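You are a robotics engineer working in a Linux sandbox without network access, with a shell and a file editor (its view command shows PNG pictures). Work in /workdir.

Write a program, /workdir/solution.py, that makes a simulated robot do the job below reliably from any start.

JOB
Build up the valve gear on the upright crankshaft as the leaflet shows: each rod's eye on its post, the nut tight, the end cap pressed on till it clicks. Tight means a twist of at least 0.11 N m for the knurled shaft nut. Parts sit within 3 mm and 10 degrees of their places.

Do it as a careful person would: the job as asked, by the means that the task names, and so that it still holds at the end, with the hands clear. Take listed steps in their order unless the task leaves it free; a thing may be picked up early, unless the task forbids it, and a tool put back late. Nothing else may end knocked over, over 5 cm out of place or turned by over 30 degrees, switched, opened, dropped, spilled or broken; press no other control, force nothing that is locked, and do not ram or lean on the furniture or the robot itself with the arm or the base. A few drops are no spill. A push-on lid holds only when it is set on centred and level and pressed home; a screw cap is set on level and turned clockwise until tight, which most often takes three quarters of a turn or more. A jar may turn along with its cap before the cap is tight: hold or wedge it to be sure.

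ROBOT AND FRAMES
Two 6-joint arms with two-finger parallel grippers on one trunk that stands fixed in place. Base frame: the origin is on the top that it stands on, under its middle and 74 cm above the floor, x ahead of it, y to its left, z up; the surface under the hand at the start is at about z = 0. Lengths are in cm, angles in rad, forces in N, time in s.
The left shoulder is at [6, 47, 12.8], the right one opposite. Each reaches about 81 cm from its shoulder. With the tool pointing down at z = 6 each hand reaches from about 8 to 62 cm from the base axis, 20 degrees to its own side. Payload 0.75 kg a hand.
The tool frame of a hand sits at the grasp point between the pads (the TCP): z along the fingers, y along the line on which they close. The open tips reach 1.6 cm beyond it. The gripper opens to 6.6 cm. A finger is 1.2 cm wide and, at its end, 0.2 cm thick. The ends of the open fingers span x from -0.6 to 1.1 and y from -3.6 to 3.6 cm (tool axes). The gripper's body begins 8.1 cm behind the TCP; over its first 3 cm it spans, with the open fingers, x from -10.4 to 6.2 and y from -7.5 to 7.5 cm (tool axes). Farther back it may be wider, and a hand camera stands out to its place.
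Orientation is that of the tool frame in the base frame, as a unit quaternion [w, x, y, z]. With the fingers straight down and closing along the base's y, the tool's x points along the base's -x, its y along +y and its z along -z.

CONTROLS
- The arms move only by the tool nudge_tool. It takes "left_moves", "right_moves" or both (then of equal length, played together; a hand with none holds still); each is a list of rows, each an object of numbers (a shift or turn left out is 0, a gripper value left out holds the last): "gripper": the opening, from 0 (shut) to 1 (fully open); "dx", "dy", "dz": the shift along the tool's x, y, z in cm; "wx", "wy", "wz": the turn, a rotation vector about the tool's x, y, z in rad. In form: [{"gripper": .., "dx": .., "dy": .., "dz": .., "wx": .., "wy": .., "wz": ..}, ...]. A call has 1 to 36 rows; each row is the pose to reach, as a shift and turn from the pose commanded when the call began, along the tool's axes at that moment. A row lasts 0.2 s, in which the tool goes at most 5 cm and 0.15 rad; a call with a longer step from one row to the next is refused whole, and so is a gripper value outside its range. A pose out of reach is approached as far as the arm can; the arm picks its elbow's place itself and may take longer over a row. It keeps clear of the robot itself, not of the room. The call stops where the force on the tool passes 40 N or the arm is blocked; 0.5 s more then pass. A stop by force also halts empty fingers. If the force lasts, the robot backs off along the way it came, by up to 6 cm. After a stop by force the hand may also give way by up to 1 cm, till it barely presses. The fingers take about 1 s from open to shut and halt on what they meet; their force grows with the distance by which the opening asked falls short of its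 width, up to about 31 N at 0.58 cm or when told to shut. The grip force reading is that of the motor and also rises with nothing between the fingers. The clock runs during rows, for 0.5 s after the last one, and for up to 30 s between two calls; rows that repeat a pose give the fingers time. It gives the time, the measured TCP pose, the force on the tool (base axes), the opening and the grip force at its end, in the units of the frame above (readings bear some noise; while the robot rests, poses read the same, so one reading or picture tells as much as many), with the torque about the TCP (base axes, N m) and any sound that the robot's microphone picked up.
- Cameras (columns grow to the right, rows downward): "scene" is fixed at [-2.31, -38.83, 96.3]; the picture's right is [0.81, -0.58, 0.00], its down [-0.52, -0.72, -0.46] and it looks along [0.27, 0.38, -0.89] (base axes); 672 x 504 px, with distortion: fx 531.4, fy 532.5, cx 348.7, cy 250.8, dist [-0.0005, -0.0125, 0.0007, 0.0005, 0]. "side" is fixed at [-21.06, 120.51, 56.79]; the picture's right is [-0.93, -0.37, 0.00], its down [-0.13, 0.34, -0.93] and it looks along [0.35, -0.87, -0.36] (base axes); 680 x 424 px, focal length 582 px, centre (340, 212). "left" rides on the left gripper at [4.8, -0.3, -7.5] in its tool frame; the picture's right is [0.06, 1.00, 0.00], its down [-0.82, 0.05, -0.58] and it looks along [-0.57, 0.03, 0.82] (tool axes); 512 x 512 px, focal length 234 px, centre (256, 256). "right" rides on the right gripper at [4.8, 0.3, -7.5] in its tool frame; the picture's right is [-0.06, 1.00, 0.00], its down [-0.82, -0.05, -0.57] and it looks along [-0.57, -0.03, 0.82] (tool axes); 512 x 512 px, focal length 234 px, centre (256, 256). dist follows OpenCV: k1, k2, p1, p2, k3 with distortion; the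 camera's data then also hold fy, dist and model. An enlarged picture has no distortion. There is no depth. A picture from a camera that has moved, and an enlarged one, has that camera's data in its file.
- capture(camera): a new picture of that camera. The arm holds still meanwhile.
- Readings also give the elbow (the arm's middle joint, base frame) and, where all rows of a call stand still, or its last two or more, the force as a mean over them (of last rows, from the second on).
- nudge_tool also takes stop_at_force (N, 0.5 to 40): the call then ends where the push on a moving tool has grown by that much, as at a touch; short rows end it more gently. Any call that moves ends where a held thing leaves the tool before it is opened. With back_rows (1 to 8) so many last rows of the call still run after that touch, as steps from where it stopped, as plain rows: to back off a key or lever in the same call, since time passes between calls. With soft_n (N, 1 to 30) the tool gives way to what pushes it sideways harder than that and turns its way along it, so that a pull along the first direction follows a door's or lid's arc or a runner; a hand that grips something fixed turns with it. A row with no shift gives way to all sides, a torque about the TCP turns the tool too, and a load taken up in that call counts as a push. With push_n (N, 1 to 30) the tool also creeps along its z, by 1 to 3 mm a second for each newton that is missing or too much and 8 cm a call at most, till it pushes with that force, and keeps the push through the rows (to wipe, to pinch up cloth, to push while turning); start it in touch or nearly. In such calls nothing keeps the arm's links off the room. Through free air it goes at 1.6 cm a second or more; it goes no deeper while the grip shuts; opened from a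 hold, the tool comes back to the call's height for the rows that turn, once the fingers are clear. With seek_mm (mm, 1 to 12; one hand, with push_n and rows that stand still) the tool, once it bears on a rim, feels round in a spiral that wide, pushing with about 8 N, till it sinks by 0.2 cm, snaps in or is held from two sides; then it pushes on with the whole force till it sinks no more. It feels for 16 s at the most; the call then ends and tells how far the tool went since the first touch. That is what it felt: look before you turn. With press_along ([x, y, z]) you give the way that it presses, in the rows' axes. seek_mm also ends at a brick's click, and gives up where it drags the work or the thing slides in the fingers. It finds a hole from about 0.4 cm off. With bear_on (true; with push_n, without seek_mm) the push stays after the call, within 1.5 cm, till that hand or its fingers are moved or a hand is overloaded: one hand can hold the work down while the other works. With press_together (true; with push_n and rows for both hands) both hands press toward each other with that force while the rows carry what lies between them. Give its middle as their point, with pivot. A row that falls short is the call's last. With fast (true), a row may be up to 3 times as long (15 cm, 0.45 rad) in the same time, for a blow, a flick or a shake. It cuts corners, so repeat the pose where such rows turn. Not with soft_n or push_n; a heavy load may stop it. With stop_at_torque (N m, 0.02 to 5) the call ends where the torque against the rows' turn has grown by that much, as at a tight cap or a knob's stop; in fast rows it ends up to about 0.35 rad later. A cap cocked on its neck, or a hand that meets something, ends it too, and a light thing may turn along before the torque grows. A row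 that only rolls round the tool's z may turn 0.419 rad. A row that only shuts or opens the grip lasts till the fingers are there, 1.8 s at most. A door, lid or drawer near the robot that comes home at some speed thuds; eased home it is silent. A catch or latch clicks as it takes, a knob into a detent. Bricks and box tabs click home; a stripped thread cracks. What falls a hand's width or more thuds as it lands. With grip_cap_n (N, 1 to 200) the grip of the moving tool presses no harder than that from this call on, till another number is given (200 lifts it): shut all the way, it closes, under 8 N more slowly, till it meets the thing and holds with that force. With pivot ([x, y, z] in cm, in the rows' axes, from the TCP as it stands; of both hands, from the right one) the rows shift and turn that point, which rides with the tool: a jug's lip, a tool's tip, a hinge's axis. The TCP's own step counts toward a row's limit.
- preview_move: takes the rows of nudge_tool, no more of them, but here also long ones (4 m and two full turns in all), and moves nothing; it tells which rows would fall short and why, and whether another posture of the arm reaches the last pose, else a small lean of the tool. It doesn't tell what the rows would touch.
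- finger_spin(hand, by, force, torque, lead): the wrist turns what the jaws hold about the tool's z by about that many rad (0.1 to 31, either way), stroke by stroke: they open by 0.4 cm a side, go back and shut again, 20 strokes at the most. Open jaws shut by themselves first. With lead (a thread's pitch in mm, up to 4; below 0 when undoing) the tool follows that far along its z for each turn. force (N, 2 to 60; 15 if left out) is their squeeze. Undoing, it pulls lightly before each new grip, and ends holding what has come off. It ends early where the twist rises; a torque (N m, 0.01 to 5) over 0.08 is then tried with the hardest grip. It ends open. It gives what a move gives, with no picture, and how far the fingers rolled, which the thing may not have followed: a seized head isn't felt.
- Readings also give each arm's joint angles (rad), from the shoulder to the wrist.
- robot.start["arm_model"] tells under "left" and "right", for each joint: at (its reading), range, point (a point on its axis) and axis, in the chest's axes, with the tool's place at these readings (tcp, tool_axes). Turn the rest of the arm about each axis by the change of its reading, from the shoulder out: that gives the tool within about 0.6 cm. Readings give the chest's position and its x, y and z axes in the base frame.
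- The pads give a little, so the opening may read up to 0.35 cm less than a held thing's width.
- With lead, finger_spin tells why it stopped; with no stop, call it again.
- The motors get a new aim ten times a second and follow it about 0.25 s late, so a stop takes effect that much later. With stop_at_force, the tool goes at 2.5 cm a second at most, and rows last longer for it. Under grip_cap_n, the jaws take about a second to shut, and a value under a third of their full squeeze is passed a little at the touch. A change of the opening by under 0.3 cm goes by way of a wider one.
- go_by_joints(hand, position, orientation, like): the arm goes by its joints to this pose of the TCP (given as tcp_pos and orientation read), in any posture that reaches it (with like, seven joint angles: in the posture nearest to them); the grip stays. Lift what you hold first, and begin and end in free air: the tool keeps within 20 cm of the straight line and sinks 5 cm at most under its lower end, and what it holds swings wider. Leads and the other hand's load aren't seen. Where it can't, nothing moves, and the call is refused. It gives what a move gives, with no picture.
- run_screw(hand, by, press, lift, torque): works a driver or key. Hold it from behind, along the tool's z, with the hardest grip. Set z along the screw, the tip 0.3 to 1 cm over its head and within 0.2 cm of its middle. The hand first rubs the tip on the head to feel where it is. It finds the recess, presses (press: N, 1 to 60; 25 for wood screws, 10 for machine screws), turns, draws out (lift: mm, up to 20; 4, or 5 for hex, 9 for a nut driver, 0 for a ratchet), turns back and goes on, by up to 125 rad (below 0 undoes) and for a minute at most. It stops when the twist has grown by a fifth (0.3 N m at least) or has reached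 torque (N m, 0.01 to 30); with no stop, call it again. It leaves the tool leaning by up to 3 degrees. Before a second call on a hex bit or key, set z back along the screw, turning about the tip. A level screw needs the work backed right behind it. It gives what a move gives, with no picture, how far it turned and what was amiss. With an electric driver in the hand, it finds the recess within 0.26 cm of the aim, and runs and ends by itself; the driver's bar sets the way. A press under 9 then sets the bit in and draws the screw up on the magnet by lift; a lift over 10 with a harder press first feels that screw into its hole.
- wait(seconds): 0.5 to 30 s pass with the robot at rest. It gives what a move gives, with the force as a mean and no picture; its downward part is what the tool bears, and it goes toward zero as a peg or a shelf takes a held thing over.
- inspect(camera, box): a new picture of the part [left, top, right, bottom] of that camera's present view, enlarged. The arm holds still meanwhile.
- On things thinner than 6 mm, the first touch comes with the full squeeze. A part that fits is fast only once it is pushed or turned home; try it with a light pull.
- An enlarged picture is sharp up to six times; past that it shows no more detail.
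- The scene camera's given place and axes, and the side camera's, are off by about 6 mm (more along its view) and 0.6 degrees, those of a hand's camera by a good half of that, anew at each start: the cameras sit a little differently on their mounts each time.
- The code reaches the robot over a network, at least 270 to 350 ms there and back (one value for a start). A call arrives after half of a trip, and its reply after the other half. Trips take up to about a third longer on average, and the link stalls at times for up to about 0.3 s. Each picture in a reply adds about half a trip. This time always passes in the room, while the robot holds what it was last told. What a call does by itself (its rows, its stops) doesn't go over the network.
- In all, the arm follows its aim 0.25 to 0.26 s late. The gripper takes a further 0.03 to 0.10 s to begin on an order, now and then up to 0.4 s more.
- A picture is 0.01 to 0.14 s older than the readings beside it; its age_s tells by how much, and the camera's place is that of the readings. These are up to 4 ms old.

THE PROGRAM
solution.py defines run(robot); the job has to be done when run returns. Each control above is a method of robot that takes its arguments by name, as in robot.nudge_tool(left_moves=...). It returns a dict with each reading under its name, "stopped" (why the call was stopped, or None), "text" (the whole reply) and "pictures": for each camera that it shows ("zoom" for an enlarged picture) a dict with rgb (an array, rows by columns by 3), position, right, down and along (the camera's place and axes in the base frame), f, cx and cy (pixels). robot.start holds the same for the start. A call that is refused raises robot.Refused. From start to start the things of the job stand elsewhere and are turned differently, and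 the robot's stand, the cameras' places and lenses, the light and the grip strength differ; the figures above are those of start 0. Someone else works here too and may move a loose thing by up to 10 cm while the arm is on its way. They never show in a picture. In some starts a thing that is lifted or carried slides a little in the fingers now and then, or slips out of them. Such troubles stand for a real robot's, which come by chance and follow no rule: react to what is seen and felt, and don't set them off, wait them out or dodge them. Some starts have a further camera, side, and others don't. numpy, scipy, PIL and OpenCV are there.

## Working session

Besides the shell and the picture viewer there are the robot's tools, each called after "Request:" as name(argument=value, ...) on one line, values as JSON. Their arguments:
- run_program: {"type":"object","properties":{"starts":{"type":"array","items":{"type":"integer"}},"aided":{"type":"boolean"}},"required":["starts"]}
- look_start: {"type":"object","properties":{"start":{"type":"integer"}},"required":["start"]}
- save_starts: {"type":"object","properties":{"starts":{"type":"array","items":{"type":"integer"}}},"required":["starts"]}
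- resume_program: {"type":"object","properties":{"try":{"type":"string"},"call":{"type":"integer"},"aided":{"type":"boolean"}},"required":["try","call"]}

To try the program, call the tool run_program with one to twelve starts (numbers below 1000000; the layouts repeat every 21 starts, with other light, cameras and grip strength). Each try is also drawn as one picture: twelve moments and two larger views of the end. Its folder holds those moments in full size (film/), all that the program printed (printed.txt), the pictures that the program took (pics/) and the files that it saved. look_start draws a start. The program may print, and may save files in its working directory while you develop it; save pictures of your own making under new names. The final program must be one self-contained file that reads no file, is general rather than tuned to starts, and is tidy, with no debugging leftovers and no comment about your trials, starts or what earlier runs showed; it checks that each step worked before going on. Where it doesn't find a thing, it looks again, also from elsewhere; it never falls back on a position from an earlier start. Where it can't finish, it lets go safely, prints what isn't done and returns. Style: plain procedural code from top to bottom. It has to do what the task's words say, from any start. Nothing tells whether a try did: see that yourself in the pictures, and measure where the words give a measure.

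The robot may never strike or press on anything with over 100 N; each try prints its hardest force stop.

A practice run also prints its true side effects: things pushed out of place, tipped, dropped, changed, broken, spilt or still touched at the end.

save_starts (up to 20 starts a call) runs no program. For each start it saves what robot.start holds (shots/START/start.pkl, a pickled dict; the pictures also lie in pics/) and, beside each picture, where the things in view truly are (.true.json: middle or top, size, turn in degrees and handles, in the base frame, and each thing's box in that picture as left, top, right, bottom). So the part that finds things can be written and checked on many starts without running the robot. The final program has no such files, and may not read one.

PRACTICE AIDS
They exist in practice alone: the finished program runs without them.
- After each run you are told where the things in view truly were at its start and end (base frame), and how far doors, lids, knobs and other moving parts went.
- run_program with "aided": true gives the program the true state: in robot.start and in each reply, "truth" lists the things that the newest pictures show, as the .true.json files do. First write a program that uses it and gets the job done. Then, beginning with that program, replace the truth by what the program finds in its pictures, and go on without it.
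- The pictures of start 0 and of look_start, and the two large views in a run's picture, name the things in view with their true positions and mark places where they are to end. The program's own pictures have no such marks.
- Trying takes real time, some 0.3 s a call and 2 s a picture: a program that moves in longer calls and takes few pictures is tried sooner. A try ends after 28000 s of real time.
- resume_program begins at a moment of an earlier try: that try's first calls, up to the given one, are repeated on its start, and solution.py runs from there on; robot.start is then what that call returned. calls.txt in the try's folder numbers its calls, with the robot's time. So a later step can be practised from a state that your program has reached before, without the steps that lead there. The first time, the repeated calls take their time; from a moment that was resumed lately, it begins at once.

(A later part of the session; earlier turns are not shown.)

```bash
cd /workdir; cat dev/src/j_assemble.py dev/src/k_main.py
```

```text
# ---------------------------------------------------------------- putting the parts on

FEEL_ROUND = [(0, 0, 0)] * 2 + [(r * np.cos(a), r * np.sin(a), 0) for r in (0.16, 0.3) for a in np.radians([0, 120, 240, 60, 180, 300])]
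LOWEST_TIPS, LOWEST_ROD = STUD_TOP - 9.3, STUD_TOP - 10.05
THREAD_TOP, PITCH, FREE_TURN, TIGHT = 18.2, 0.125, 26.0, 0.16


def carry(hand, goal, speed=0.8, **options):
    """Moves the held part straight to goal."""
    start = held_pose(hand)
    count = int(norm((goal - start)[:3, 3]) / speed) + 1
    path = [eased(hand, between(start, goal, (i + 1) / count), state[hand]["held"], 0.24) for i in range(count)]
    if any(q is None for q in path):
        raise Trouble("a place on the stand is out of reach")
    follow(hand, path, 1.5 * speed, **options)


def peck(hand, goal, depth, tolerance):
    """Aims the wrist so that the part will pass through goal, then lowers it by the shoulder to depth below that."""
    held = state[hand]["held"]
    home_in(hand, goal, held, tolerance, np.inf, 0.2 * tolerance, 8)
    q = state[hand]["q"].copy()
    q[1] = trimmed(hand, shifted(goal, -UP * depth), held)[1]
    follow(hand, [q], 0.35, free=False)


def pass_edge(hand, seat, edge, through, tolerance):
    """Lowers the held part past the height of an edge to the height through, feeling round if it is held up."""
    seen = True
    for offset in FEEL_ROUND:
        goal = shifted(at_height(seat, edge), state[hand]["bias"] + offset)
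        carry(hand, shifted(goal, UP * 0.5))
        peck(hand, goal, edge - through + 0.5, tolerance)
        if through <= held_pose(hand)[2, 3] < edge - 0.15:
            carry(hand, at_height(held_pose(hand), through - 0.5), 0.4, free=False)
        print('peck',edge,np.array(offset),(held_pose(hand)-at_height(seat,0))[:3,3],state['reply'][hand+'_ft_force'])
        if held_pose(hand)[2, 3] < through:
            return
        carry(hand, at_height(held_pose(hand), edge + 0.6))
        seen_before, seen = seen, look_at_held(hand, True)
        if not (seen or seen_before) or tilt(held_pose(hand)) > 0.25:
            break
    raise Trouble("the %s does not go on" % state[hand]["holds"])


def lower_to(hand, seat, z):
    """Slides the held part down the shaft to the height z."""
    while held_pose(hand)[2, 3] > z + 0.45:
        height = max(z, held_pose(hand)[2, 3] - 3)
        carry(hand, shifted(at_height(seat, height), state[hand]["bias"]), free=False)
        if held_pose(hand)[2, 3] > height + 1.0:
            raise Trouble("the %s jams on the way down" % state[hand]["holds"])
        if height == z:
            break


def push_till_click(hand, seat):
    for z in np.arange(seat[2, 3] - 0.3, seat[2, 3] - 3.5, -0.3):
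        if state["clicked"] or state["reply"][hand + "_ft_force"][2] > 28:
            break
        carry(hand, shifted(at_height(seat, z), state[hand]["bias"]), 0.3, free=False)
        print('push',(held_pose(hand)-seat)[:3,3],state['reply'][hand+'_ft_force'],state['reply'].get('heard'))


def is_seated(name, T, seat):
    """Whether a part at T is down on its seat; the nut may also be anywhere on the thread."""
    turned, above = abs(wrap(heading(T) - heading(seat))) * PARTS[name]["keyed"], (T - seat)[2, 3]
    highest = THREAD_TOP - seat[2, 3] if name == "nut" else 0
    return norm((T - seat)[:2, 3]) < 0.3 and -0.35 < above < highest + 0.35 and tilt(T) < 0.12 and turned < 0.15


def look_at_seat(hand, name, seat):
    """Makes sure that a part that has been let go is on its seat, and learns from it just where the shaft is."""
    camera = camera_pose(hand)
    picture = photograph(hand, outline_points(name, seat), 1.3)
    covered = behind(bare_stand(), inv(camera) @ state["stand"], behind_fingers(hand))
    T, score = measure(picture, camera, name, seat, 0.5, np.radians([-4, 0, 4]), (0.2, 0.2, 0.3, 0.03, 0.03, 0.1), covered)
    note('seat',name,picture,inv(camera)@T,score,to_vector(inv(seat)@T),covered=covered)
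    if score < PARTS[name]["least"] or not is_seated(name, T, seat):
        raise Trouble("the %s is not on its seat" % name)
    state[hand]["bias"] += 0.4 * ((T - seat)[:3, 3] * [1, 1, 0] - state[hand]["bias"])


def withdraw(hand):
    """Raises the hand over the top of the stud."""
    carry(hand, at_height(held_pose(hand), OVER_STUD), 2.0)


def stand_has_moved(hand):
    """Looks whether the stand is still in its place, and notes the new one if it is not."""
    picture, camera, covered = photograph(hand), camera_pose(hand), behind_hand(hand)
    for shift in [(0, 0, 0), *ring(0, 0, 0.8, 0, 1)[0]]:
        T, score, _ = fit([picture], built_stand(), inv(camera) @ shifted(state["stand"], shift), 5, 0.15,
                          (0.3, 0.3, 0.3, 0.003, 0.003, 0.03), covered)
        note('stand','',picture,T,score,to_vector(inv(state["stand"])@camera@T@pose(UP*17))-[0,0,17,0,0,0],model=built_stand(),covered=covered)
        if score > 0.72:
            break
    score, T = (score, camera @ T) if score > 0.72 else search_stand(picture, camera, covered)
    stand = upright(*apply(T, UP * SHOULDER_TOP)[:2], 0, heading(T))
    if score < 0.72 or norm((stand - state["stand"])[:2, 3]) < 0.5 and abs(wrap(heading(stand) - heading(state["stand"]))) < 0.04:
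        return False
    print('STAND MOVED',score,stand[:3,3],heading(stand))
    state["stand"] = stand
    for either in HANDS:
        state[either]["bias"] = np.zeros(3)
    return True


def seat_for(hand, index):
    seat = delivery(hand, index, state[hand]["held"])
    if seat is None:
        raise Trouble("the %s cannot be put on as it sits in the fingers" % STEPS[index][0])
    return seat


def bring_over_stud(hand, index):
    state["carrier"] = hand, state[hand]["held"]
    for _ in range(3):
        travel(hand, eased(hand, at_height(seat_for(hand, index), OVER_STUD), state[hand]["held"]))
        if not look_at_held(hand):
            raise Trouble("the %s is not seen in the fingers" % STEPS[index][0])
        if not stand_has_moved(hand):
            break
    return seat_for(hand, index)


def slip_on(hand, index):
    """Puts the held part on the shaft, takes it down to its seat, or the nut to the thread, and lets go."""
    name, seat = STEPS[index][0], bring_over_stud(hand, index)
    rest = at_height(seat, THREAD_TOP) if name == "nut" else seat
    z, state["clicked"] = rest[2, 3], False
    if PARTS[name]["length"]:
        carry(hand, shifted(at_height(seat, z + 2.2), state[hand]["bias"]), 1.5)
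        look_at_held(hand, True)
        pass_edge(hand, seat, z + PIN_LENGTH, z + 0.65, 0.05)
        lowest = max(z, LOWEST_ROD)
    else:
        pass_edge(hand, seat, STUD_TOP, STUD_TOP - 0.4, 0.06 if name == "cap" else 0.1)
        if z < SHOULDER_TOP:
            pass_edge(hand, seat, SHOULDER_TOP, SHOULDER_TOP - 0.4, 0.06)
        lowest = max(z, LOWEST_TIPS - PARTS[name]["tips"])
    lower_to(hand, seat, lowest)
    if name == "cap":
        push_till_click(hand, seat)
    elif lowest == z:
        carry(hand, shifted(rest, state[hand]["bias"] - UP * 0.6), 0.4, free=False, rest=2)
    print('bottom',(held_pose(hand)-seat)[:3,3],state['reply'][hand+'_ft_force'])
    state["lost"] = seat[:3, 3]
    open_fingers(hand)
    look_at_seat(hand, name, rest)


def on_axis(hand, z):
    """The pose of a round part on the shaft at the height z, turned as the hand is."""
    return upright(*(state["stand"][:3, 3] + state[hand]["bias"])[:2], z, heading(held_pose(hand)))


def grip_nut(hand, seat):
    """Winds the open hand back and shuts it on the nut, with the wrist's axis on the stud."""
    z = max(seat[2, 3], THREAD_TOP - state["turned"] * PITCH / (2 * np.pi))
    grip(hand, 3.3)
    if held_pose(hand)[2, 3] > z + 0.8:
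        carry(hand, on_axis(hand, z))
    home_in(hand, on_axis(hand, z), state[hand]["held"], 0.15, 0.4, 1)
    roll(hand, -6)
    home_in(hand, on_axis(hand, z), state[hand]["held"], 0.07, 0.15, 1)
    grip(hand, 0)
    if not fingers_hold(hand, "nut"):
        raise Trouble("the fingers did not close on the nut")
    carry(hand, shifted(held_pose(hand), -UP * 0.1), 0.3, free=False)


def stroke(hand):
    """Turns the nut as far as the wrist goes: at once while it runs free, then step by step. Returns whether it is tight."""
    if state["turned"] < FREE_TURN:
        before, state["turned"] = state["turned"], FREE_TURN
        state["turned"] = before + roll(hand, 6, 0.3, stop_at_torque=0.15)
        print('stroke %.1f %.3f'%(state['turned'],twist(hand)),(held_pose(hand)-state['stand'])[:3,3])
        return False
    twists, start = [0.0] * 5, held_pose(hand)
    while -SIDE[hand] * state[hand]["aim"][5] < JOINT_HIGH[5] - 0.1 and norm((held_pose(hand) - start)[:2, 3]) < 0.3:
        state["turned"] += roll(hand, 0.1 if max(twists[-2:]) > 0.12 else 0.25)
        twists.append(twist(hand))
        if np.mean(twists[-5:]) > TIGHT:
            print('tight %.1f'%state['turned'],np.array(twists[5:]).round(2),(held_pose(hand)-state['stand'])[:3,3])
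            return True
    print('steps %.1f'%state['turned'],np.array(twists[5:]).round(2),(held_pose(hand)-state['stand'])[:3,3])
    return False


def tighten(hand, seat):
    state[hand]["held"] = pose(UP * (PINCH[2] + PARTS["nut"]["tips"]), HEAD_DOWN)
    for _ in range(14):
        grip_nut(hand, seat)
        if stroke(hand):
            grip(hand, opening_for("nut"))
            roll(hand, SIDE[hand] * state[hand]["q"][5])
            look_at_seat(hand, "nut", seat)
            return
    raise Trouble("the nut does not come tight")


def press_home(hand, seat):
    """Presses the cap with the shut fingertips."""
    withdraw(hand)
    grip(hand, 0)
    state[hand]["held"] = pose(PINCH + UP * PARTS["cap"]["height"], HEAD_DOWN)
    carry(hand, on_axis(hand, seat[2, 3] + 0.8))
    home_in(hand, on_axis(hand, seat[2, 3] + 0.8), state[hand]["held"], 0.07, 0.3, 1)
    push_till_click(hand, on_axis(hand, seat[2, 3]))
    carry(hand, on_axis(hand, seat[2, 3] + 0.8))
    grip(hand, FULL_OPENING)
    look_at_seat(hand, "cap", seat)
    if not state["clicked"]:
        raise Trouble("the cap does not click")

# ---------------------------------------------------------------- setting things right after a mishap

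def near_shaft(place, reach):
    return place is not None and norm((place - state["stand"][:3, 3])[:2]) < reach


def lift_clear(hand):
    """Notes whether the part has gone from the fingers, and raises the hand straight off the work."""
    arm = state[hand]
    if arm["holds"]:
        grip(hand, 0, 6)
        if arm["width"] < min(PARTS[arm["holds"]]["width"] - 0.4, 2 * SHAFT_RADIUS + 0.05):
            print('LOST',arm['holds'],held_pose(hand)[:3,3],arm['width'],where(arm['holds']))
            arm["holds"] = None
            plan_search(held_pose(hand)[:3, 3])
    if arm["shut"] and not arm["holds"]:
        open_fingers(hand)
    if arm["adrift"]:
        swing(hand, arm["q"])
    T = tool_pose(hand)
    if near_shaft(T[:3, 3], 4.5) and SHAFT_FOOT < T[2, 3] < OVER_STUD + 1:
        withdraw(hand)
    elif T[2, 3] < HOVER + 1:
        follow(hand, straight(hand, T, shifted(T, UP * 4)) or [arm["q"]], 2.0)


def free_hands(index):
    """Gets both hands clear of the work, and empty."""
    for hand in HANDS:
        lift_clear(hand)
        if state[hand]["holds"]:
            set_down(hand, index)


def look_over_stand(index):
    """Brings the empty hand that last carried a part to the stand back over it, and checks the stand's place."""
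    hand, held = state["carrier"]
    state[hand]["held"] = held
    make_way(hand)
    grip(hand, FULL_OPENING)
    travel(hand, eased(hand, at_height(seat_for(hand, index), OVER_STUD), state[hand]["held"]))
    stand_has_moved(hand)
    return hand


def look_on_shaft(hand, index):
    """The pose of a step's part if it hangs or sits anywhere on the shaft, else None."""
    name, seat, camera = STEPS[index][0], state["stand"] @ STEPS[index][1], camera_pose(hand)
    guesses = [at_height(seat, z) for z in (seat[2, 3], seat[2, 3] + 1, SHOULDER_TOP, STUD_TOP) if z >= seat[2, 3]]
    picture = photograph(hand, np.vstack([outline_points(name, T) for T in guesses]), 1.3)
    covered, found = behind(built_stand(), inv(camera) @ state["stand"], behind_fingers(hand)), []
    for guess in guesses:
        rod = PARTS[name]["length"] > 0
        T = measure(picture, camera, name, guess, 1.0, np.radians(np.arange(0, 360, 5)), (0.3, 0.3, 0.3, 0.08, 0.08, 0.1), covered, rod)[0]
        found.append((likeness(picture, camera, name, T, covered), T))
    match, T = max(found, key=lambda f: f[0])
    note('shaft',name,picture,inv(camera)@T,match,(to_vector(inv(seat)@T),[round(float(f[0]),2) for f in found],where(name)),covered=covered)
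    return T if match > 0.5 else None


def take_off(hand, name, T):
    """Takes a part that sits badly on the shaft and lifts it off again."""
    T = upright(*T[:2, 3], max(T[2, 3], LOWEST_ROD), heading(T))
    if not PARTS[name]["length"]:
        state[hand]["held"] = inv(grasp_pose(pinch_point(name, T), pitched(heading(tool_pose(hand)), 0), 0)) @ T
    state[hand]["opening"] = opening_for(name)
    grip(hand, opening_for(name))
    carry(hand, at_height(T, OVER_STUD))
    carry(hand, T, 1.5)
    home_in(hand, T, state[hand]["held"], 0.1, 0.12, 0.03, 4)
    grip(hand, 0)
    if not fingers_hold(hand, name):
        raise Trouble("the fingers did not close on the %s" % name)
    state[hand]["holds"], state["lost"] = name, None
    withdraw(hand)


# ---------------------------------------------------------------- the job

def get_ready():
    """Finds the stand and the leaflet, learns the arms' errors and looks over the table."""
    find_stand()
    find_leaflet()
    for hand, views in zip(HANDS[::1 if state["stand"][1, 3] > 0 else -1], (6, 5)):
        calibrate(hand, views)
    find_leaflet()
    print('stand',state['stand'][:3,3],heading(state['stand']))
    for place in table_places():
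        overlook(place)
    print('loose',[(i['name'],round(float(i['score']),2)) for i in state['loose']])


def try_step(index):
    """Does a step from wherever an earlier attempt has left it."""
    name, T = STEPS[index][0], None
    if state["carrier"]:
        hand = look_over_stand(index)
        if near_shaft(state["lost"], 6):
            T = look_on_shaft(hand, index)
            plan_search(state["lost"])
    if T is None:
        state.update(carrier=None, lost=None)
        hand = fetch(index)
        slip_on(hand, index)
    elif not is_seated(name, T, state["stand"] @ STEPS[index][1]):
        take_off(hand, name, T)
        slip_on(hand, index)
    if name == "nut":
        tighten(hand, state["stand"] @ STEPS[index][1])
    if name == "cap" and not state["clicked"]:
        press_home(hand, state["stand"] @ STEPS[index][1])
    withdraw(hand)


def do_step(index, attempts=10):
    state["carrier"] = None
    plan_search()
    for attempt in range(attempts):
        try:
            if attempt:
                state["mishap"] = True
                free_hands(index)
            return try_step(index)
        except (Trouble, state["robot"].Refused) as trouble:
            print('TROUBLE',trouble)
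            if attempt == attempts - 1 or isinstance(trouble, Missing):
                raise


def let_go():
    """Puts down what the hands hold, as well as can be."""
    for _ in range(3):
        try:
            return free_hands(state["built"])
        except (Trouble, state["robot"].Refused):
            continue


def run(robot):
    begin(robot)
    try:
        get_ready()
        for index in range(len(STEPS)):
            save('step%d'%index)
            do_step(index)
            state["built"] += 1
            print('DONE',index,STEPS[index][0])
    except (Trouble, robot.Refused) as trouble:
        print("Not done, because %s: %s." % (trouble, ", ".join(parts_left())))
        if "leaflet" not in state:
            return
        let_go()
    for hand in HANDS:
        try:
            park(hand)
        except (Trouble, robot.Refused) as trouble:
            print("The %s hand is not parked, because %s." % (hand, trouble))
```

```bash
cd /workdir; cat dev/src/c_edges.py dev/src/f_calibrate.py
```

```text
# ---------------------------------------------------------------- fitting shapes to pictures
# A model is a dict. Its "solids" are upright prisms (outline, bottom, top, which edges show),
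# the outline a disc or a convex polygon. Its "marks" are further rings and lines.

def disc(x, y, r):
    return np.array([x, y, r], float)


def box(x0, x1, y0, y1):
    return np.array([[x0, y0], [x1, y0], [x1, y1], [x0, y1]], float)


def ring(x, y, r, z, step, start=0.0, end=2 * np.pi):
    n = max(10, int(r * (end - start) / step))
    a = start + (np.arange(n) + 0.5) / n * (end - start)
    c, s = np.cos(a), np.sin(a)
    return np.stack([x + r * c, y + r * s, np.full(n, z)], 1), np.stack([-s, c, np.zeros(n)], 1)


def line(a, b, step):
    a, b = np.array(a, float), np.array(b, float)
    n = max(2, int(norm(b - a) / step))
    return a + np.outer((np.arange(n) + 0.5) / n, b - a), np.tile((b - a) / norm(b - a), (n, 1))


def outline(shape, low, high, which, eye, step):
    """Points and directions on the top, bottom and side edges of a prism, seen from eye."""
    out = []
    if shape.ndim == 1:
        x, y, r = shape
        a = np.arctan2(eye[1] - y, eye[0] - x)
        half = np.arccos(min(r / max(np.hypot(eye[0] - x, eye[1] - y), 1e-6), 1))
        if "t" in which:
            out.append(ring(x, y, r, high, step))
        if (half > 0.1 or eye[2] < low) and "b" in which:
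            out.append(ring(x, y, r, low, step, *((a - half, a + half) if eye[2] > low else ())))
        if half > 0.1 and "s" in which:
            for b in (a - half, a + half):
                out.append(line([x + r * np.cos(b), y + r * np.sin(b), low],
                                [x + r * np.cos(b), y + r * np.sin(b), high], 2 * step))
        return out
    ends = np.roll(shape, -1, 0)
    front = (ends - shape)[:, 1] * (eye[0] - shape[:, 0]) > (ends - shape)[:, 0] * (eye[1] - shape[:, 1])
    for a, b, near, turning in zip(shape, ends, front, front != np.roll(front, 1)):
        if "t" in which:
            out.append(line([*a, high], [*b, high], 1.5 * step))
        if "b" in which and near:
            out.append(line([*a, low], [*b, low], 1.5 * step))
        if "s" in which and turning:
            out.append(line([*a, low], [*a, high], 2 * step))
    return out


def hidden(points, eye, solids):
    out = np.zeros(len(points), bool)
    ray = eye - points
    rise = np.where(abs(ray[:, 2]) < 1e-6, 1e-6, ray[:, 2])
    for shape, low, high, _ in solids:
        a, b = (low + 0.01 - points[:, 2]) / rise, (high - 0.01 - points[:, 2]) / rise
        enter, leave = np.maximum(np.minimum(a, b), 0), np.minimum(np.maximum(a, b), 1)
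        if shape.ndim == 1:
            e = points[:, :2] - shape[:2]
            t = np.clip(-(e * ray[:, :2]).sum(1) / ((ray[:, :2] ** 2).sum(1) + 1e-9), enter, leave)
            out |= (enter < leave) & (norm(e + t[:, None] * ray[:, :2], axis=1) < shape[2] - 0.012)
        else:
            side = np.roll(shape, -1, 0) - shape
            normal = side[:, ::-1] * [1, -1] / norm(side, axis=1)[:, None]
            speed = ray[:, :2] @ normal.T
            t = -(points[:, :2] @ normal.T - (shape * normal).sum(1) + 0.012) / np.where(abs(speed) < 1e-9, 1e-9, speed)
            out |= (np.maximum(enter, np.where(speed < 0, t, 0).max(1))
                    < np.minimum(leave, np.where(speed >= 0, t, 1).min(1)))
    return out


def edges(model, eye, step):
    """Points and directions on the edges of a model that can be seen from eye."""
    pieces = [piece for solid in model["solids"] for piece in outline(*solid, eye, step)]
    for mark in model["marks"]:
        pieces.append(ring(*mark[:4], step, *mark[4:]) if np.ndim(mark[0]) == 0 else line(*mark, step))
    points, ways = np.vstack([p for p, _ in pieces]), np.vstack([w for _, w in pieces])
    seen = ~hidden(points, eye, model["solids"])
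    return points[seen], ways[seen]


def given_pose(picture):
    u, _, v = np.linalg.svd(np.array([picture["right"], picture["down"], picture["along"]], float).T)
    return pose(picture["position"], u @ v)


def pixels(picture, points):
    """Column and row of points given in the camera's frame."""
    flat = points[..., :2] / np.maximum(points[..., 2:], 0.1)
    return flat * [picture["f"], picture.get("fy", picture["f"])] + [picture["cx"] - 0.5, picture["cy"] - 0.5]


def inside(picture, at, margin=3):
    rows, columns = picture["rgb"].shape[:2]
    return (at > margin).all(-1) & (at[..., 0] < columns - 1 - margin) & (at[..., 1] < rows - 1 - margin)


def tones(picture, blur):
    if ("tones", blur) not in picture:
        picture["tones", blur] = cv2.GaussianBlur(picture["rgb"].astype(np.float32) + 25, (0, 0), blur)
    return picture["tones", blur]


def tones_at(picture, points, blur):
    at = pixels(picture, points).astype(np.float32)
    return cv2.remap(tones(picture, blur), at, None, cv2.INTER_LINEAR, borderMode=cv2.BORDER_REPLICATE)


def crossings(picture, model, T, reach, step, blur, covered):
    """Where, and how strongly, the picture has edges across each edge point of the model at pose T."""
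    points, ways = edges(model, inv(T)[:3, 3], step)
    seen = apply(T, points)
    at = pixels(picture, seen)
    along = pixels(picture, apply(T, points + 0.01 * ways)) - at
    length = norm(along, axis=1)
    use = inside(picture, at) & (length * seen[:, 2] / picture["f"] > 0.002) & (seen[:, 2] > 1)
    if covered is not None:
        use &= ~covered(seen)
    if not use.any():
        return None
    points, at, along = points[use], at[use], along[use] / length[use, None]
    across = along[:, ::-1] * [-1, 1]
    s = np.arange(-reach - 1, reach + 1.01, 0.5 if reach <= 5 else 1.0)
    profile = 0
    for k in (-2 * blur, 0, 2 * blur):
        grid = ((at + k * along)[:, None] + s[:, None] * across[:, None]).astype(np.float32)
        profile = profile + cv2.remap(tones(picture, blur), grid, None, cv2.INTER_CUBIC, borderMode=cv2.BORDER_REPLICATE)
    profile = profile / profile.mean(1, keepdims=True)
    slope = norm(profile[:, 2:] - profile[:, :-2], axis=2) / (s[2] - s[0]) * blur / 1.21
    a, b, c = slope[:, :-2], slope[:, 1:-1], slope[:, 2:]
    peak = (b > a) & (b >= c)
    where = s[2:-2] + (s[1] - s[0]) * 0.5 * (a - c) / np.minimum(a - 2 * b + c, -1e-9) * peak
    b = b * peak
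    strength = b * b / (b * b + 0.03 ** 2) * (0.3 + b / (b.max(1, keepdims=True) + 1e-9)) / 1.3
    return points, at, across, where, strength


def nearest_edge(where, strength, now, spread):
    weight = strength * np.exp(-0.5 * ((where - now[:, None]) / spread) ** 2)
    total = weight.sum(1)
    return (weight * where).sum(1) / (total + 1e-12), total / (total + 0.15)


def fit(pictures, model, T, reach=8, step=0.1, prior=(3, 3, 3, 0.3, 0.3, 0.3), covered=None, finest=0.8):
    """Refines the pose T of a model in a camera's frame; prior is how far it may be off, in its own axes.
    Returns the pose, the share of edges that were found and the pose's covariance."""
    back, stiffness, spread = inv(T), 1 / np.square(prior), reach / 1.5
    while True:
        coarse = 2 if spread >= 3 else 1
        found = [(p, crossings(p, model, T, int(np.ceil(max(3, 2.5 * spread))), step * coarse, 0.7 * coarse, covered))
                 for p in pictures]
        found = [(p, *c) for p, c in found if c is not None]
        if not found:
            return T, 0.0, np.diag(1 / stiffness)
        for _ in range(4):
            H, pull, weights = np.diag(stiffness), -stiffness * to_vector(back @ T), []
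            for picture, points, at, across, where, strength in found:
                seen = apply(T, points)
                now = ((pixels(picture, seen) - at) * across).sum(1)
                edge, weight = nearest_edge(where, strength, now, spread)
                a = np.c_[across, -(across * seen[:, :2]).sum(1) / seen[:, 2]] * (picture["f"] / seen[:, 2:]) @ T[:3, :3]
                J = np.c_[a, np.cross(points, a)]
                H = H + J.T @ (J * weight[:, None]) / (2 * spread) ** 2
                pull = pull + J.T @ (weight * (edge - now)) / (2 * spread) ** 2
                weights.append(weight)
            T = T @ to_pose(np.linalg.solve(H, pull))
        if spread <= finest:
            return T, np.concatenate(weights).mean(), inv(H)
        spread = max(finest, spread / 1.6)


def edge_field(view):
    """A field whose size tells how clear an edge is and whose phase is twice the direction across it."""
    view = np.log(view)
    slope = (cv2.Sobel(view, -1, 1, 0) + 1j * cv2.Sobel(view, -1, 0, 1)) / 8
    field = (slope * slope).mean(2)
    return (field / (abs(field) + 0.025 ** 2)).astype(np.complex64)


def plan_view(picture, camera, centre, size, cell, covered=None):
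    """The picture's edge field as seen from above, laid on the level plane through centre."""
    ticks = (np.arange(size) - size // 2) * cell
    seen = apply(inv(camera), np.stack([*np.meshgrid(ticks, ticks), np.zeros((size, size))], -1) + centre)
    shrink = picture["f"] * cell / norm(camera[:3, 3] - centre)
    field = edge_field(tones_at(picture, seen, round(max(0.7, 0.4 * shrink), 1))) * inside(picture, pixels(picture, seen), 2)
    if covered is not None:
        marked = abs(field) > 0.12
        field[marked] *= ~covered(seen[marked])
    return field


def smooth_spectrum(field, cells):
    rows, columns = (fft.fftfreq(n).astype(np.float32) ** 2 for n in field.shape)
    return fft.fft2(field) * np.exp(-20 * cells ** 2 * (rows[:, None] + columns))


def stamp(model, camera, centre, place, size, cell):
    """The edge field that a model at place would give in a plan view, with its centre in the first cell."""
    eye = camera[:3, 3]
    points, ways = edges(model, apply(inv(place), eye), 0.6 * cell)
    flat = []
    for p in (apply(place, points), apply(place, points + 0.01 * ways)):
        p = eye + (p - eye) * (centre[2] - eye[2]) / (p[:, 2:] - eye[2]) - centre
        flat.append((p[:, 0] + 1j * p[:, 1]) / cell)
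    along = flat[1] - flat[0]
    at, along = (a[abs(along) > 0.003 / cell] for a in (flat[0], along))
    field = np.zeros((size, size), np.complex64)
    field[np.rint(at.imag).astype(int) % size, np.rint(at.real).astype(int) % size] = -(along / abs(along)) ** 2
    return field


def match_map(spectrum, model, camera, centre, place, cell):
    """For each shift of the model from place, the share of its edges that the plan view has."""
    field = stamp(model, camera, centre, place, len(spectrum), cell)
    return fft.ifft2(spectrum * np.conj(fft.fft2(field))).real / max(np.count_nonzero(field), 1)


# ---------------------------------------------------------------- looking, and learning the arms' errors

def behind_fingers(hand, opening=None):
    """A test of which points in the hand camera's frame the fingers hide."""
    mount, half = camera_mount(hand), (opening or state[hand]["width"]) / 2

    def covered(seen):
        ray = apply(mount, seen) - mount[:3, 3]
        out = np.zeros(len(seen), bool)
        for x, reach in ((-1.5, -1.7), (-0.7, 0.4), (-0.25, TIP), (0.3, TIP), (0.9, TIP), (1.3, -0.5), (2.0, -3.5)):
            t = (x - mount[0, 3]) / np.minimum(ray[:, 0], -1e-6)
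            p = mount[:3, 3] + t[:, None] * ray
            out |= (t < 1.05) & (p[:, 2] < reach) & ((abs(p[:, 1]) > half - 0.12 + 0.1 * (TIP - p[:, 2])) | (p[:, 2] < -5.5))
        return out
    return covered


def behind(model, T, also):
    """A test of which points in a camera's frame are hidden by a model at the pose T, or by what another test knows."""
    back = inv(T)
    return lambda seen: hidden(apply(back, seen), back[:3, 3], model["solids"]) | also(seen)


def behind_hand(hand):
    """A test of which points in the hand camera's frame the fingers, or the part in them, hide."""
    name = state[hand]["holds"]
    return behind(PARTS[name], inv(camera_mount(hand)) @ state[hand]["held"], behind_fingers(hand)) if name else behind_fingers(hand)


def behind_work(hand):
    """A test of which points in the hand camera's frame the empty hand, the stand or the leaflet hides."""
    camera, normal = camera_pose(hand), np.array([np.cos(LEAFLET_LEAN), 0, -np.sin(LEAFLET_LEAN)])
    fingers = behind_fingers(hand, state[hand]["width"] - 0.7)
    nearer = behind({"solids": built_stand()["solids"][1:]}, inv(camera) @ state["stand"], fingers)
    T = inv(state["leaflet"]) @ camera

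    def covered(seen):
        points, eye = apply(T, seen), T[:3, 3]
        through = eye + (points - eye) * (eye @ normal / ((eye - points) @ normal + 1e-9))[:, None]
        return nearer(seen) | ((points @ normal > 0) & (abs(through[:, 1]) < 21) & (through[:, 2] < 26.5))
    return covered


def photograph(hand, points=None, margin=1.15):
    """A picture by the hand's camera, enlarged on these points of the room if any are given."""
    if points is None:
        return state["robot"].capture(camera=hand)["pictures"][hand]
    at = pixels(state[hand]["lens"], apply(inv(camera_pose(hand)), points))
    half = float(np.clip(np.ptp(at, axis=0).max() / 2 * margin, 43, 255))
    x, y = np.clip((at.min(0) + at.max(0)) / 2, half, 511 - half).tolist()
    return state["robot"].inspect(camera=hand, box=[x - half, y - half, x + half, y + half])["pictures"]["zoom"]


def viewpoint(hand, target, distance, lean, roll, sway=0.0, ahead=0.2):
    """Joint readings that put target at a distance from the camera, in the clear part of its picture."""
    way = outward(hand, target)
    R = turn(sway * way) @ hand_down(hand, target, np.arctan2(-way[1], -way[0]) + roll, lean)[:3, :3]
    return solve(hand, pose(target - R @ (MOUNT[hand][:3, 3] + distance * np.array([-np.sin(ahead), 0, np.cos(ahead)])), R))


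def search_stand(picture, camera, covered):
    """The best match for the stand in a picture: its score and its pose in the room."""
    centre, size, cell = np.array([30, 0, PLATE_TOP]), 160, 0.4
    spectrum = smooth_spectrum(plan_view(picture, camera, centre, size, cell, covered), 0.7)
    guesses = []
    for yaw in np.radians(np.arange(-180, 180, 4)):
        scores = match_map(spectrum, PLATE, camera, centre, upright(*centre[:2], 0, yaw), cell)
        row, column = np.unravel_index(scores.argmax(), scores.shape)
        guesses.append((scores.max(), *(centre[:2] + (np.array([column, row]) - size // 2) * cell), 0, yaw))
    found = []
    for guess in sorted(guesses, reverse=True)[:4]:
        T = fit([picture], PLATE, inv(camera) @ upright(*guess[1:]), 8, 0.3, (1, 1, 1, 0.06, 0.06, 0.06), covered, 1.5)[0]
        T, score, _ = fit([picture], built_stand(), T, 5, 0.2, (0.5, 0.5, 0.5, 0.04, 0.04, 0.04), covered)
        found.append((score, camera @ T))
    return max(found, key=lambda f: f[0])


def adjust():
    """Least squares for the joints' zero errors, the cameras' seats and the stand's place, from all sightings.
    Returns how badly each sighting agrees with the result."""
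    spread = np.r_[np.tile([0.035] * 6 + [0.35] * 3 + [0.006] * 3, 2), 100, 100, 100]
    x = np.r_[state["left"]["errors"], state["right"]["errors"], state["stand"][:2, 3], heading(state["stand"])]

    def misfit(x, hand, q, seen):
        errors = x[12 * HANDS.index(hand):][:12]
        camera = to_pose(errors[6:]) @ MOUNT[hand]
        if q is None:
            return to_vector(inv(seen) @ inv(camera))
        return to_vector(inv(seen) @ inv(links(hand, q + errors[:6])[0] @ camera) @ upright(x[24], x[25], 0, x[26]))

    for _ in range(3):
        H, pull = np.diag(spread ** -2.0), -np.r_[x[:24], 0, 0, 0] * spread ** -2.0
        for hand, q, seen, weight in state["sightings"]:
            r, J = misfit(x, hand, q, seen), np.zeros((6, 27))
            for i in [*range(12 * HANDS.index(hand), 12 * HANDS.index(hand) + 12), 24, 25, 26]:
                J[:, i] = (misfit(x + 1e-5 * np.eye(27)[i], hand, q, seen) - r) / 1e-5
            H, pull = H + J.T @ weight @ J, pull - J.T @ weight @ r
        x = x + np.linalg.solve(H, pull)
    state["left"]["errors"], state["right"]["errors"], state["stand"] = x[:12], x[12:24], upright(x[24], x[25], 0, x[26])
    return [misfit(x, *sighting) @ weight @ misfit(x, *sighting) for *sighting, weight in state["sightings"]]


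def stand_corners():
    return apply(state["stand"], np.vstack([grid([-4.8, 7.8], [-9.5, 9.5], [0]), [(0, 0, STUD_TOP)],
                                            [(x, y, top + PIN_LENGTH) for x, y, top in POSTS.values()]]))


def sight_stand(hand, first):
    """Fits the stand in a new picture and notes the sighting; drops any that is at odds with the others."""
    picture, camera, covered = photograph(hand, None if first else stand_corners(), 1.3), camera_pose(hand), behind_fingers(hand)
    for T in (None if first else state["stand"], None):
        T = inv(camera) @ (search_stand(picture, camera, covered)[1] if T is None else T)
        T = fit([picture], PLATE, T, 16, 0.3, (1, 1, 1, 0.04, 0.04, 0.04), covered, 1.5)[0]
        T, score, doubt = fit([picture], bare_stand(), T, 6, 0.15, (0.5, 0.5, 0.5, 0.04, 0.04, 0.04), covered)
        print('sight',hand,'%.2f'%score)
        if score > 0.72 and norm((camera @ T - state["stand"])[:3, 3]) < 7:
            state["sightings"].append((hand, state[hand]["q"], T, inv(doubt + np.diag([0.06] * 3 + [0.002] * 3) ** 2)))
            misfits = [misfit * (q is not None) for misfit, (_, q, *_) in zip(adjust(), state["sightings"])]
            print('misfits',np.array(misfits).round())
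            if stand_sightings(hand) > 3 and max(misfits) > 30:
                del state["sightings"][np.argmax(misfits)]
                adjust()
            return


def stand_sightings(hand):
    return sum(other == hand and q is not None for other, q, *_ in state["sightings"])


def sight_fingers(hand, picture):
    """Fits the open fingers in a picture, which shows where the camera sits on the hand."""
    fits = [fit([picture], finger_edges(state[hand]["width"]), inv(shifted(MOUNT[hand], shift)), 8, 0.1, [0.3] * 3 + [0.004] * 3)
            for shift in grid([-0.5, 0, 0.5], [-0.3, 0.3], [-0.5, 0, 0.5])]
    T, score, doubt = max(fits, key=lambda f: f[1])
    print('fingers',hand,'%.2f'%score)
    if score > 0.78:
        state["sightings"].append((hand, None, T, inv(doubt + np.diag([0.04] * 3 + [0.01] * 3) ** 2)))
        adjust()
    return score > 0.78


def calibrate(hand, wanted):
    """Views the stand in postures that differ widely, which shows how far the arm's readings are off."""
    target, tried = apply(state["stand"], (0, 0, 5)), []
    fingers_seen = sight_fingers(hand, state["robot"].start["pictures"][hand])
    make_way(hand)
    while len(tried) < wanted + 6 and (stand_sightings(hand) < wanted or not fingers_seen):
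        first = stand_sightings(hand) == 0
        views = [viewpoint(hand, target, distance, lean, roll, sway) for distance in (26, 31)
                 for lean in (-0.15, 0.1, 0.35, 0.6) for roll in (-2.4, -1.2, 0, 1.2, 2.4) for sway in (-0.25, 0, 0.25)]
        views = [q for q in views if q is not None and clearance(hand, q) > (5 if first else 3)]
        if not views:
            break
        if first:
            q = sorted(views, key=lambda q: norm(q - state[hand]["q"]))[min(3 * len(tried), len(views) - 1)]
        else:
            q = max(views, key=lambda q: min(norm((q - old) * [2, 2, 2, 1.5, 1.5, 0.6]) for old in tried))
        travel(hand, q)
        tried.append(q)
        sight_stand(hand, first)
        fingers_seen = fingers_seen or sight_fingers(hand, photograph(hand))
    if stand_sightings(hand) < 2:
        raise Trouble("the %s hand's camera does not make out the stand" % hand)


def start_views():
    """The first pictures, each with its camera's pose and a test of what the fingers hide."""
    pictures = state["robot"].start["pictures"]
    return ([(pictures[hand], camera_pose(hand, state[hand]["first"]), behind_fingers(hand, FULL_OPENING)) for hand in HANDS]
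            + [(pictures["scene"], given_pose(pictures["scene"]), None)])


def find_stand():
    """Finds the stand in the first pictures, or else in new ones from higher up."""
    views = start_views()
    for hand, yaw in zip(HANDS * 3, (0, 0, 0.8, -0.8, -0.8, 0.8)):
        score, T = max((search_stand(*view) for view in views), key=lambda f: f[0])
        print('stand score %.2f'%score)
        if score > 0.62:
            state["stand"] = upright(T[0, 3], T[1, 3], 0, heading(T))
            return
        slide(hand, hand_down(hand, (28, 18 * SIDE[hand], TRAVEL_HEIGHT + 1), np.pi + yaw, 0.15))
        views = [(photograph(hand), camera_pose(hand), behind_fingers(hand))]
    raise Trouble("the stand is not found")


def find_leaflet():
    """Finds the leaflet, which stands behind the work, so that the hands can keep off it."""
    points, ways = edges(leaflet_edges(), np.array([-20, 0, 30]), 1.3)
    places, best = grid(np.arange(38, 66, 0.7), np.arange(-45, 45, 0.7), [0]), []
    views = [(picture, inv(camera), fft.ifft2(smooth_spectrum(edge_field(tones(picture, 0.7)), 2.0)))
             for picture, camera, _ in start_views()]
    for yaw in np.radians(np.arange(-10, 11, 2)):
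        scores = 0
        for picture, back, field in views:
            at, ahead = (pixels(picture, apply(back, places[:, None] + p @ about_z(yaw).T)) for p in (points, points + 0.1 * ways))
            use, along = inside(picture, at), (ahead - at) @ [1, 1j]
            columns, rows = np.rint(at * use[..., None]).astype(int).transpose(2, 0, 1)
            scores = scores - (field[rows, columns] * np.conj(along) ** 2 / (abs(along) ** 2 + 1e-9) * use).real.mean(1)
        best.append((scores.max(), upright(*places[scores.argmax()], yaw)))
    state["leaflet"] = max(best, key=lambda f: f[0])[1]
```

```bash
cd /workdir; ls runs/022_start216 | head -20; cat dev/harness.py; cat dev/dev_tools.py; cat /tmp/r1.py; cat /tmp/v.py
```

```text
calls.txt
film
film.png
log.pkl
notes
out.txt
pics
printed.txt
solution.py
state_step0.pkl
state_step1.pkl
surveys.pkl
"""Development only: wraps the robot, logs every call to log.pkl, sends prints to out.txt."""
import sys, pickle, time, traceback, numpy as np
class Spy:
    def __init__(s,robot):
        s._r=robot; s.Refused=robot.Refused; s.start=robot.start; s.log=[]; s.n=0
        s._f=open('log.pkl','wb'); s._put('start',{},robot.start)
    def _put(s,name,k,r):
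        d={a:b for a,b in r.items() if a!='pictures'}
        d['pictures']={c:{a:b for a,b in p.items() if a!='rgb'} for c,p in r.get('pictures',{}).items()}
        pickle.dump((s.n,name,k,d),s._f); s._f.flush(); s.n+=1
    def __getattr__(s,name):
        f=getattr(s._r,name)
        def g(**k):
            r=f(**k); s._put(name,k,r); s.latest=r
            return r
        return g
class Stamp:
    def __init__(s,f,spy): s.f=f; s.spy=spy; s.nl=True
    def write(s,t):
        if s.nl and t.strip(): s.f.write(f'[{s.spy.n-1}] ')
        s.f.write(t); s.nl=t.endswith('\n'); s.f.flush()
    def flush(s): pass
def wrap(fn,robot):
    np.set_printoptions(precision=3,suppress=True,linewidth=200)
    spy=Spy(robot); so=sys.stdout; sys.stdout=Stamp(open('out.txt','w'),spy); t0=time.time(); c0=time.process_time()
    try: fn(spy)
    except BaseException: print(traceback.format_exc()); so.write('CRASH '+traceback.format_exc()[-300:])
    finally: sys.stdout=so
    print('wall %.0f cpu %.0f'%(time.time()-t0,time.process_time()-c0))
def load(d):
    out=[]; f=open(d+'/log.pkl','rb')
    try:
        while True: out.append(pickle.load(f))
    except Exception: pass
    return out
def pics(d,want=None):
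    import cv2,os,glob
    fs=sorted([f for f in glob.glob(d+'/pics/*.png') if not os.path.basename(f).startswith('000_')],key=lambda f:int(os.path.basename(f).split('_')[0]))
    out=[]; last=None; i=0
    for n,name,k,r in load(d):
        if 'left_tcp_pos' in r: last=r
        for c,p in r['pictures'].items():
            if n==0: f=f'{d}/pics/000_{c}.png'
            else:
                if i>=len(fs): break
                f=fs[i]; i+=1
            if want is not None and n not in want: continue
            if not os.path.exists(f): continue
            p=dict(p); p['rgb']=cv2.imread(f)[:,:,::-1].copy(); p['n']=n; p['cam']=k.get('camera',c); p['read']=last; p['truth']=r.get('truth'); p['zoom']=c=='zoom'; p['file']=f
            out.append(p)
    return out
"""Development only: notes, overlays, checkpoints."""
import core, pickle, os, numpy as np, cv2, harness
from core import *
import dv
def note(kind,name,picture,T,score,extra='',model=None,covered=None):
    n=state['robot'].n-1
    print(kind,name,'%.2f'%score,extra)
    os.makedirs('notes',exist_ok=True)
    cv2.imwrite(f'notes/{n:04d}_{kind}.jpg',dv.label(dv.draw(picture,model or PARTS[name],T,0.08 if model is None else 0.15,covered),f'{n} {kind} {name} {score:.2f}'))
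core.note=note
def save(tag,**more):
    d={k:v for k,v in state.items() if k not in('robot','reply')}
    pickle.dump((d,more),open(f'state_{tag}.pkl','wb')); print('CHECKPOINT',tag,'call',state['robot'].n-1,'t',state['reply']['time'])
def restore(robot,path):
    d,more=pickle.load(open(path,'rb')); state.clear(); state.update(d); state['robot']=robot; take_readings(robot.start); return more
TRUE={'bush':'bush','bright sheave':'bright','black sheave':'black ecc','brass sheave':'brass','bronze rod':'strap','green rod':'green','collar':'collar','flywheel':'flywheel','coupling':'coupling','nut':'nut','cap':'end cap'}
def true_pose(name,t):
    m=PARTS[name]; c=np.array([*t['centre'][:2],t['foot_top_z'][0]]); yaw=np.radians(t['yaw']+(0 if m['length'] else 90))
    mid=np.r_[(m['length']-1.15)/2,0,0] if m['length'] else np.r_[m['centre'],0]
    return upright(*c,yaw)@pose(-mid)
def truth(name=None):
    ts=state['reply'].get('truth') or []
    return [(t['name'][:12],t['centre'],t.get('yaw'),t.get('tilt')) for t in ts if name is None or TRUE[name] in t['name']]
def note_survey(hand,view,target,items):
    p,cam,cov=view; n=state['robot'].n-1; os.makedirs('notes',exist_ok=True); im=p['rgb'][:,:,::-1].copy()
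    for it in items:
        im=dv.draw(p,TUMBLED[it['name']] if tilt(it['pose'])>0 and it['name'] in TUMBLED else PARTS[it['name']],inv(cam)@it['pose'],0.25,cov,im=im); u=pixels(p,apply(inv(cam),middle(it['name'],it['pose'])))
        cv2.putText(im,'%s %.2f'%(it['name'],it['score']),(int(u[0])-40,int(u[1])-22),0,.5,(255,0,255),1,cv2.LINE_AA)
    cv2.imwrite(f'notes/{n:04d}_survey.jpg',dv.label(im,f'{n} {hand} {target[:2].round()}'))
    with open('surveys.pkl','ab') as f: pickle.dump(dict(n=n,hand=hand,pic={k:a for k,a in p.items() if isinstance(k,str)},cam=cam,target=target,q=state[hand]['q'],width=state[hand]['width'],built=state['built'],truth=state['robot'].latest.get('truth')),f)
core.note_survey=note_survey
core.save=save
def kind(t):
    for n,k in TRUE.items():
        if k in t['name'] and 'size' in t and t['size'][0]<11 and 'tray' not in t['name']: return n
def where(name):
    if 'truth' not in state['robot'].start: return ''
    return [(t['centre'],t.get('yaw'),t.get('tilt')) for c in ('scene',) for t in state['robot'].capture(camera=c)['truth'] if kind(t)==name]
core.where=where
def resume(robot,path):
    restore(robot,path)
    def ready(): pass
    try:
        for index in range(state['built'],len(STEPS)):
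            save('step%d'%index); do_step(index); state['built']+=1; print('DONE',index,STEPS[index][0])
    except Trouble as e:
        print('Not done',e); let_go()
    for h in HANDS: park(h)
def dispatch(robot):
    import experiments
    start=int(os.getcwd().rsplit('start',1)[1])
    experiments.PLAN.get(start,core.run)(robot)
import sys; sys.path.insert(0,'/workdir/dev')
from dv import *
import harness, core, dev_tools
core.note=lambda *a,**k:0
run='/workdir/runs/021_start210'
d,_=pickle.load(open(run+'/state_step1.pkl','rb')); state.clear(); state.update(d)
p=harness.pics(run,[171])[0]; take_readings(p['read']); h=p['cam']; state['shunned']=[]
cam=camera_pose(h); it=closer_sighting(p,cam,behind_work(h),dict(name='bright sheave',pose=pose([37.5,5.5,0])))
it['looks']=1; it['rims']=rims_beside(p,cam,behind_work(h),it['name'],it['pose']); state['loose']=[o for o in state['loose'] if not overlap(o,it)]
print(h,state[h]['q'],clearance(h,state[h]['q']),state['stand'][:3,3])
for hand in HANDS:
  for cost,goal in islice(grips(hand,it),4):
    q=solve(hand,shifted(goal,UP*HOVER)); t0=time.time()
    print(hand,'%.2f'%cost,q,'%.2f %.2f'%(clearance(hand,q,4.5),clearance(hand,q,6.6)),[route(hand,state[hand]["q"],q,1.2) is not None for _ in range(2)],'%.1f'%(time.time()-t0))
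import sys; sys.path.insert(0,'/workdir/dev')
from dv import *
import harness
run=sys.argv[1]; want=[int(a) for a in sys.argv[3:]]; k=int(sys.argv[2])
mont([label(cv2.resize(p['rgb'][:,:,::-1],(k,k)),str(p['n'])) for p in harness.pics('/workdir/runs/'+run,want)],1500//k,k)
```

```bash
cd /workdir; grep -n "" runs/022_start216/out.txt | tail -60 | cut -c1-220
```

```text
171:[463] set down bright sheave 2.43 1.23 [11.273  8.738  5.215] [ 0.025  0.018 -0.434] False
172:[468] hunch bright sheave [7.  6.8] 0.97 0.97 3.14
173:[468] hunch bright sheave [ 3.  -0.8] 0.10 -0.05 2.42
174:[468] hunch bright sheave [24.7 11.4] 0.03 0.03 0.46
175:[468] hunch bright sheave [-0.4  2.2] -0.15 -0.15 0.12
176:[468] hunch bright sheave [-2.3  2.2] -0.12 -0.12 0.12
177:[468] hunch bright sheave [-2.9 -3.1] 0.13 -0.02 1.25
178:[471] posture bright sheave 0.98 3.11
179:[472] take bright sheave left direct False [7.361 6.458 1.253] tilt 3.11 lean 0.70 gap 1.00 [([7.0, 6.7, 0.6], 70.0, 180)]
180:[478] at grasp [ 0.05  -0.041  0.068]
181:[479] width 3.38 24.0
182:[486] set down bright sheave 2.43 1.23 [18.529 10.013  5.215] [-0.068 -0.068 -0.543] False
183:[495] posture bright sheave 0.85 3.14
184:[501] posture bright sheave 0.96 3.13
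185:[502] take bright sheave right direct False [22.409  9.569  1.385] tilt 3.13 lean 0.70 gap 0.60 [([22.3, 9.6, 0.6], 9.0, 180)]
186:[505] at grasp [-0.041  0.01  -0.016]
187:[506] width 3.38 24.3
188:[514] set down bright sheave 2.43 1.23 [13.276 -0.735  5.215] [-0.044  0.036 -0.287] False
189:[524] posture bright sheave 0.85 3.14
190:[530] posture bright sheave 0.98 3.11
191:[531] take bright sheave right direct False [10.101  1.586  1.349] tilt 3.11 lean 0.70 gap 1.00 [([9.7, 1.7, 0.6], -22.0, 180)]
192:[534] at grasp [-0.02   0.046  0.056]
193:[535] width 3.4 24.3
194:[542] set down bright sheave 2.42 1.22 [13.266 -0.746  5.215] [ 0.085  0.075 -0.253] False
195:[551] posture bright sheave 0.85 3.12
196:[554] posture bright sheave 0.98 3.12
197:[555] take bright sheave left direct False [9.575 1.645 1.174] tilt 3.12 lean 0.70 gap 1.00 [([9.4, 2.0, 0.6], 91.0, 180)]
198:[559] at grasp [ 0.034  0.104 -0.099]
199:[560] width 3.39 23.6
200:[568] set down bright sheave 2.44 1.24 [18.527  7.989  5.215] [ 0.021 -0.041 -0.288] False
201:[570] TROUBLE the bright sheave cannot be brought within reach
202:[574] hunch bright sheave [22.8  8.1] 0.97 0.97 3.06
203:[574] hunch bright sheave [24.5 12.4] 0.18 0.18 2.86
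204:[574] hunch bright sheave [ 5.9 -0.4] -0.01 -0.16 0.13
205:[574] hunch bright sheave [24.6 -0.5] 0.02 0.02 2.51
206:[574] hunch bright sheave [25.5 18.6] 0.19 0.04 2.79
207:[574] hunch bright sheave [27.8 18.7] -0.04 -0.19 2.74
208:[577] posture bright sheave 0.84 3.00
209:[583] posture bright sheave 0.99 3.08
210:[584] take bright sheave right direct False [22.817  7.812  1.642] tilt 3.08 lean 0.70 gap 0.73 [([22.7, 7.8, 0.8], 144.0, 172)]
211:[587] at grasp [-0.019 -0.051 -0.025]
212:[588] width 3.4 24.0
213:[596] set down bright sheave 2.51 1.31 [13.284 -0.743  5.215] [ 0.002 -0.03  -0.375] False
214:[606] posture bright sheave 0.82 3.14
215:[612] posture bright sheave 0.98 3.11
216:[613] take bright sheave right direct False [9.671 1.432 1.311] tilt 3.11 lean 0.70 gap 1.00 [([9.5, 1.6, 0.6], 108.0, 180)]
217:[617] at grasp [ 0.043 -0.009 -0.123]
218:[618] width 3.38 23.9
219:[625] set down bright sheave 2.42 1.22 [13.267 -0.746  5.215] [-0.05  -0.016 -0.379] False
220:[634] posture bright sheave 0.84 3.11
221:[637] posture bright sheave 0.98 3.12
222:[638] take bright sheave left direct False [8.522 1.782 1.158] tilt 3.12 lean 0.70 gap 1.00 [([8.3, 2.0, 0.6], -127.0, 180)]
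223:[651] TROUBLE the fingers do not get down beside the bright sheave
224:[658] posture bright sheave 0.75 3.13
225:[659] TROUBLE the right arm was stopped: stopped in row 11 (right hand): the force on the tool passed its limit at 40 N (the readings are from after the stop); the commanded pose is now the measured one
226:[661] TROUBLE row 1 steps farther than a row can; nothing moved
227:[661] TROUBLE row 1 steps farther than a row can; nothing moved
228:[661] TROUBLE row 1 steps farther than a row can; nothing moved
229:[661] TROUBLE row 1 steps farther than a row can; nothing moved
230:[661] Not done, because row 1 steps farther than a row can; nothing moved: bright sheave, bronze rod, black sheave, bronze rod, collar, brass sheave, green rod, collar, flywheel, coupling, nut, cap.
```

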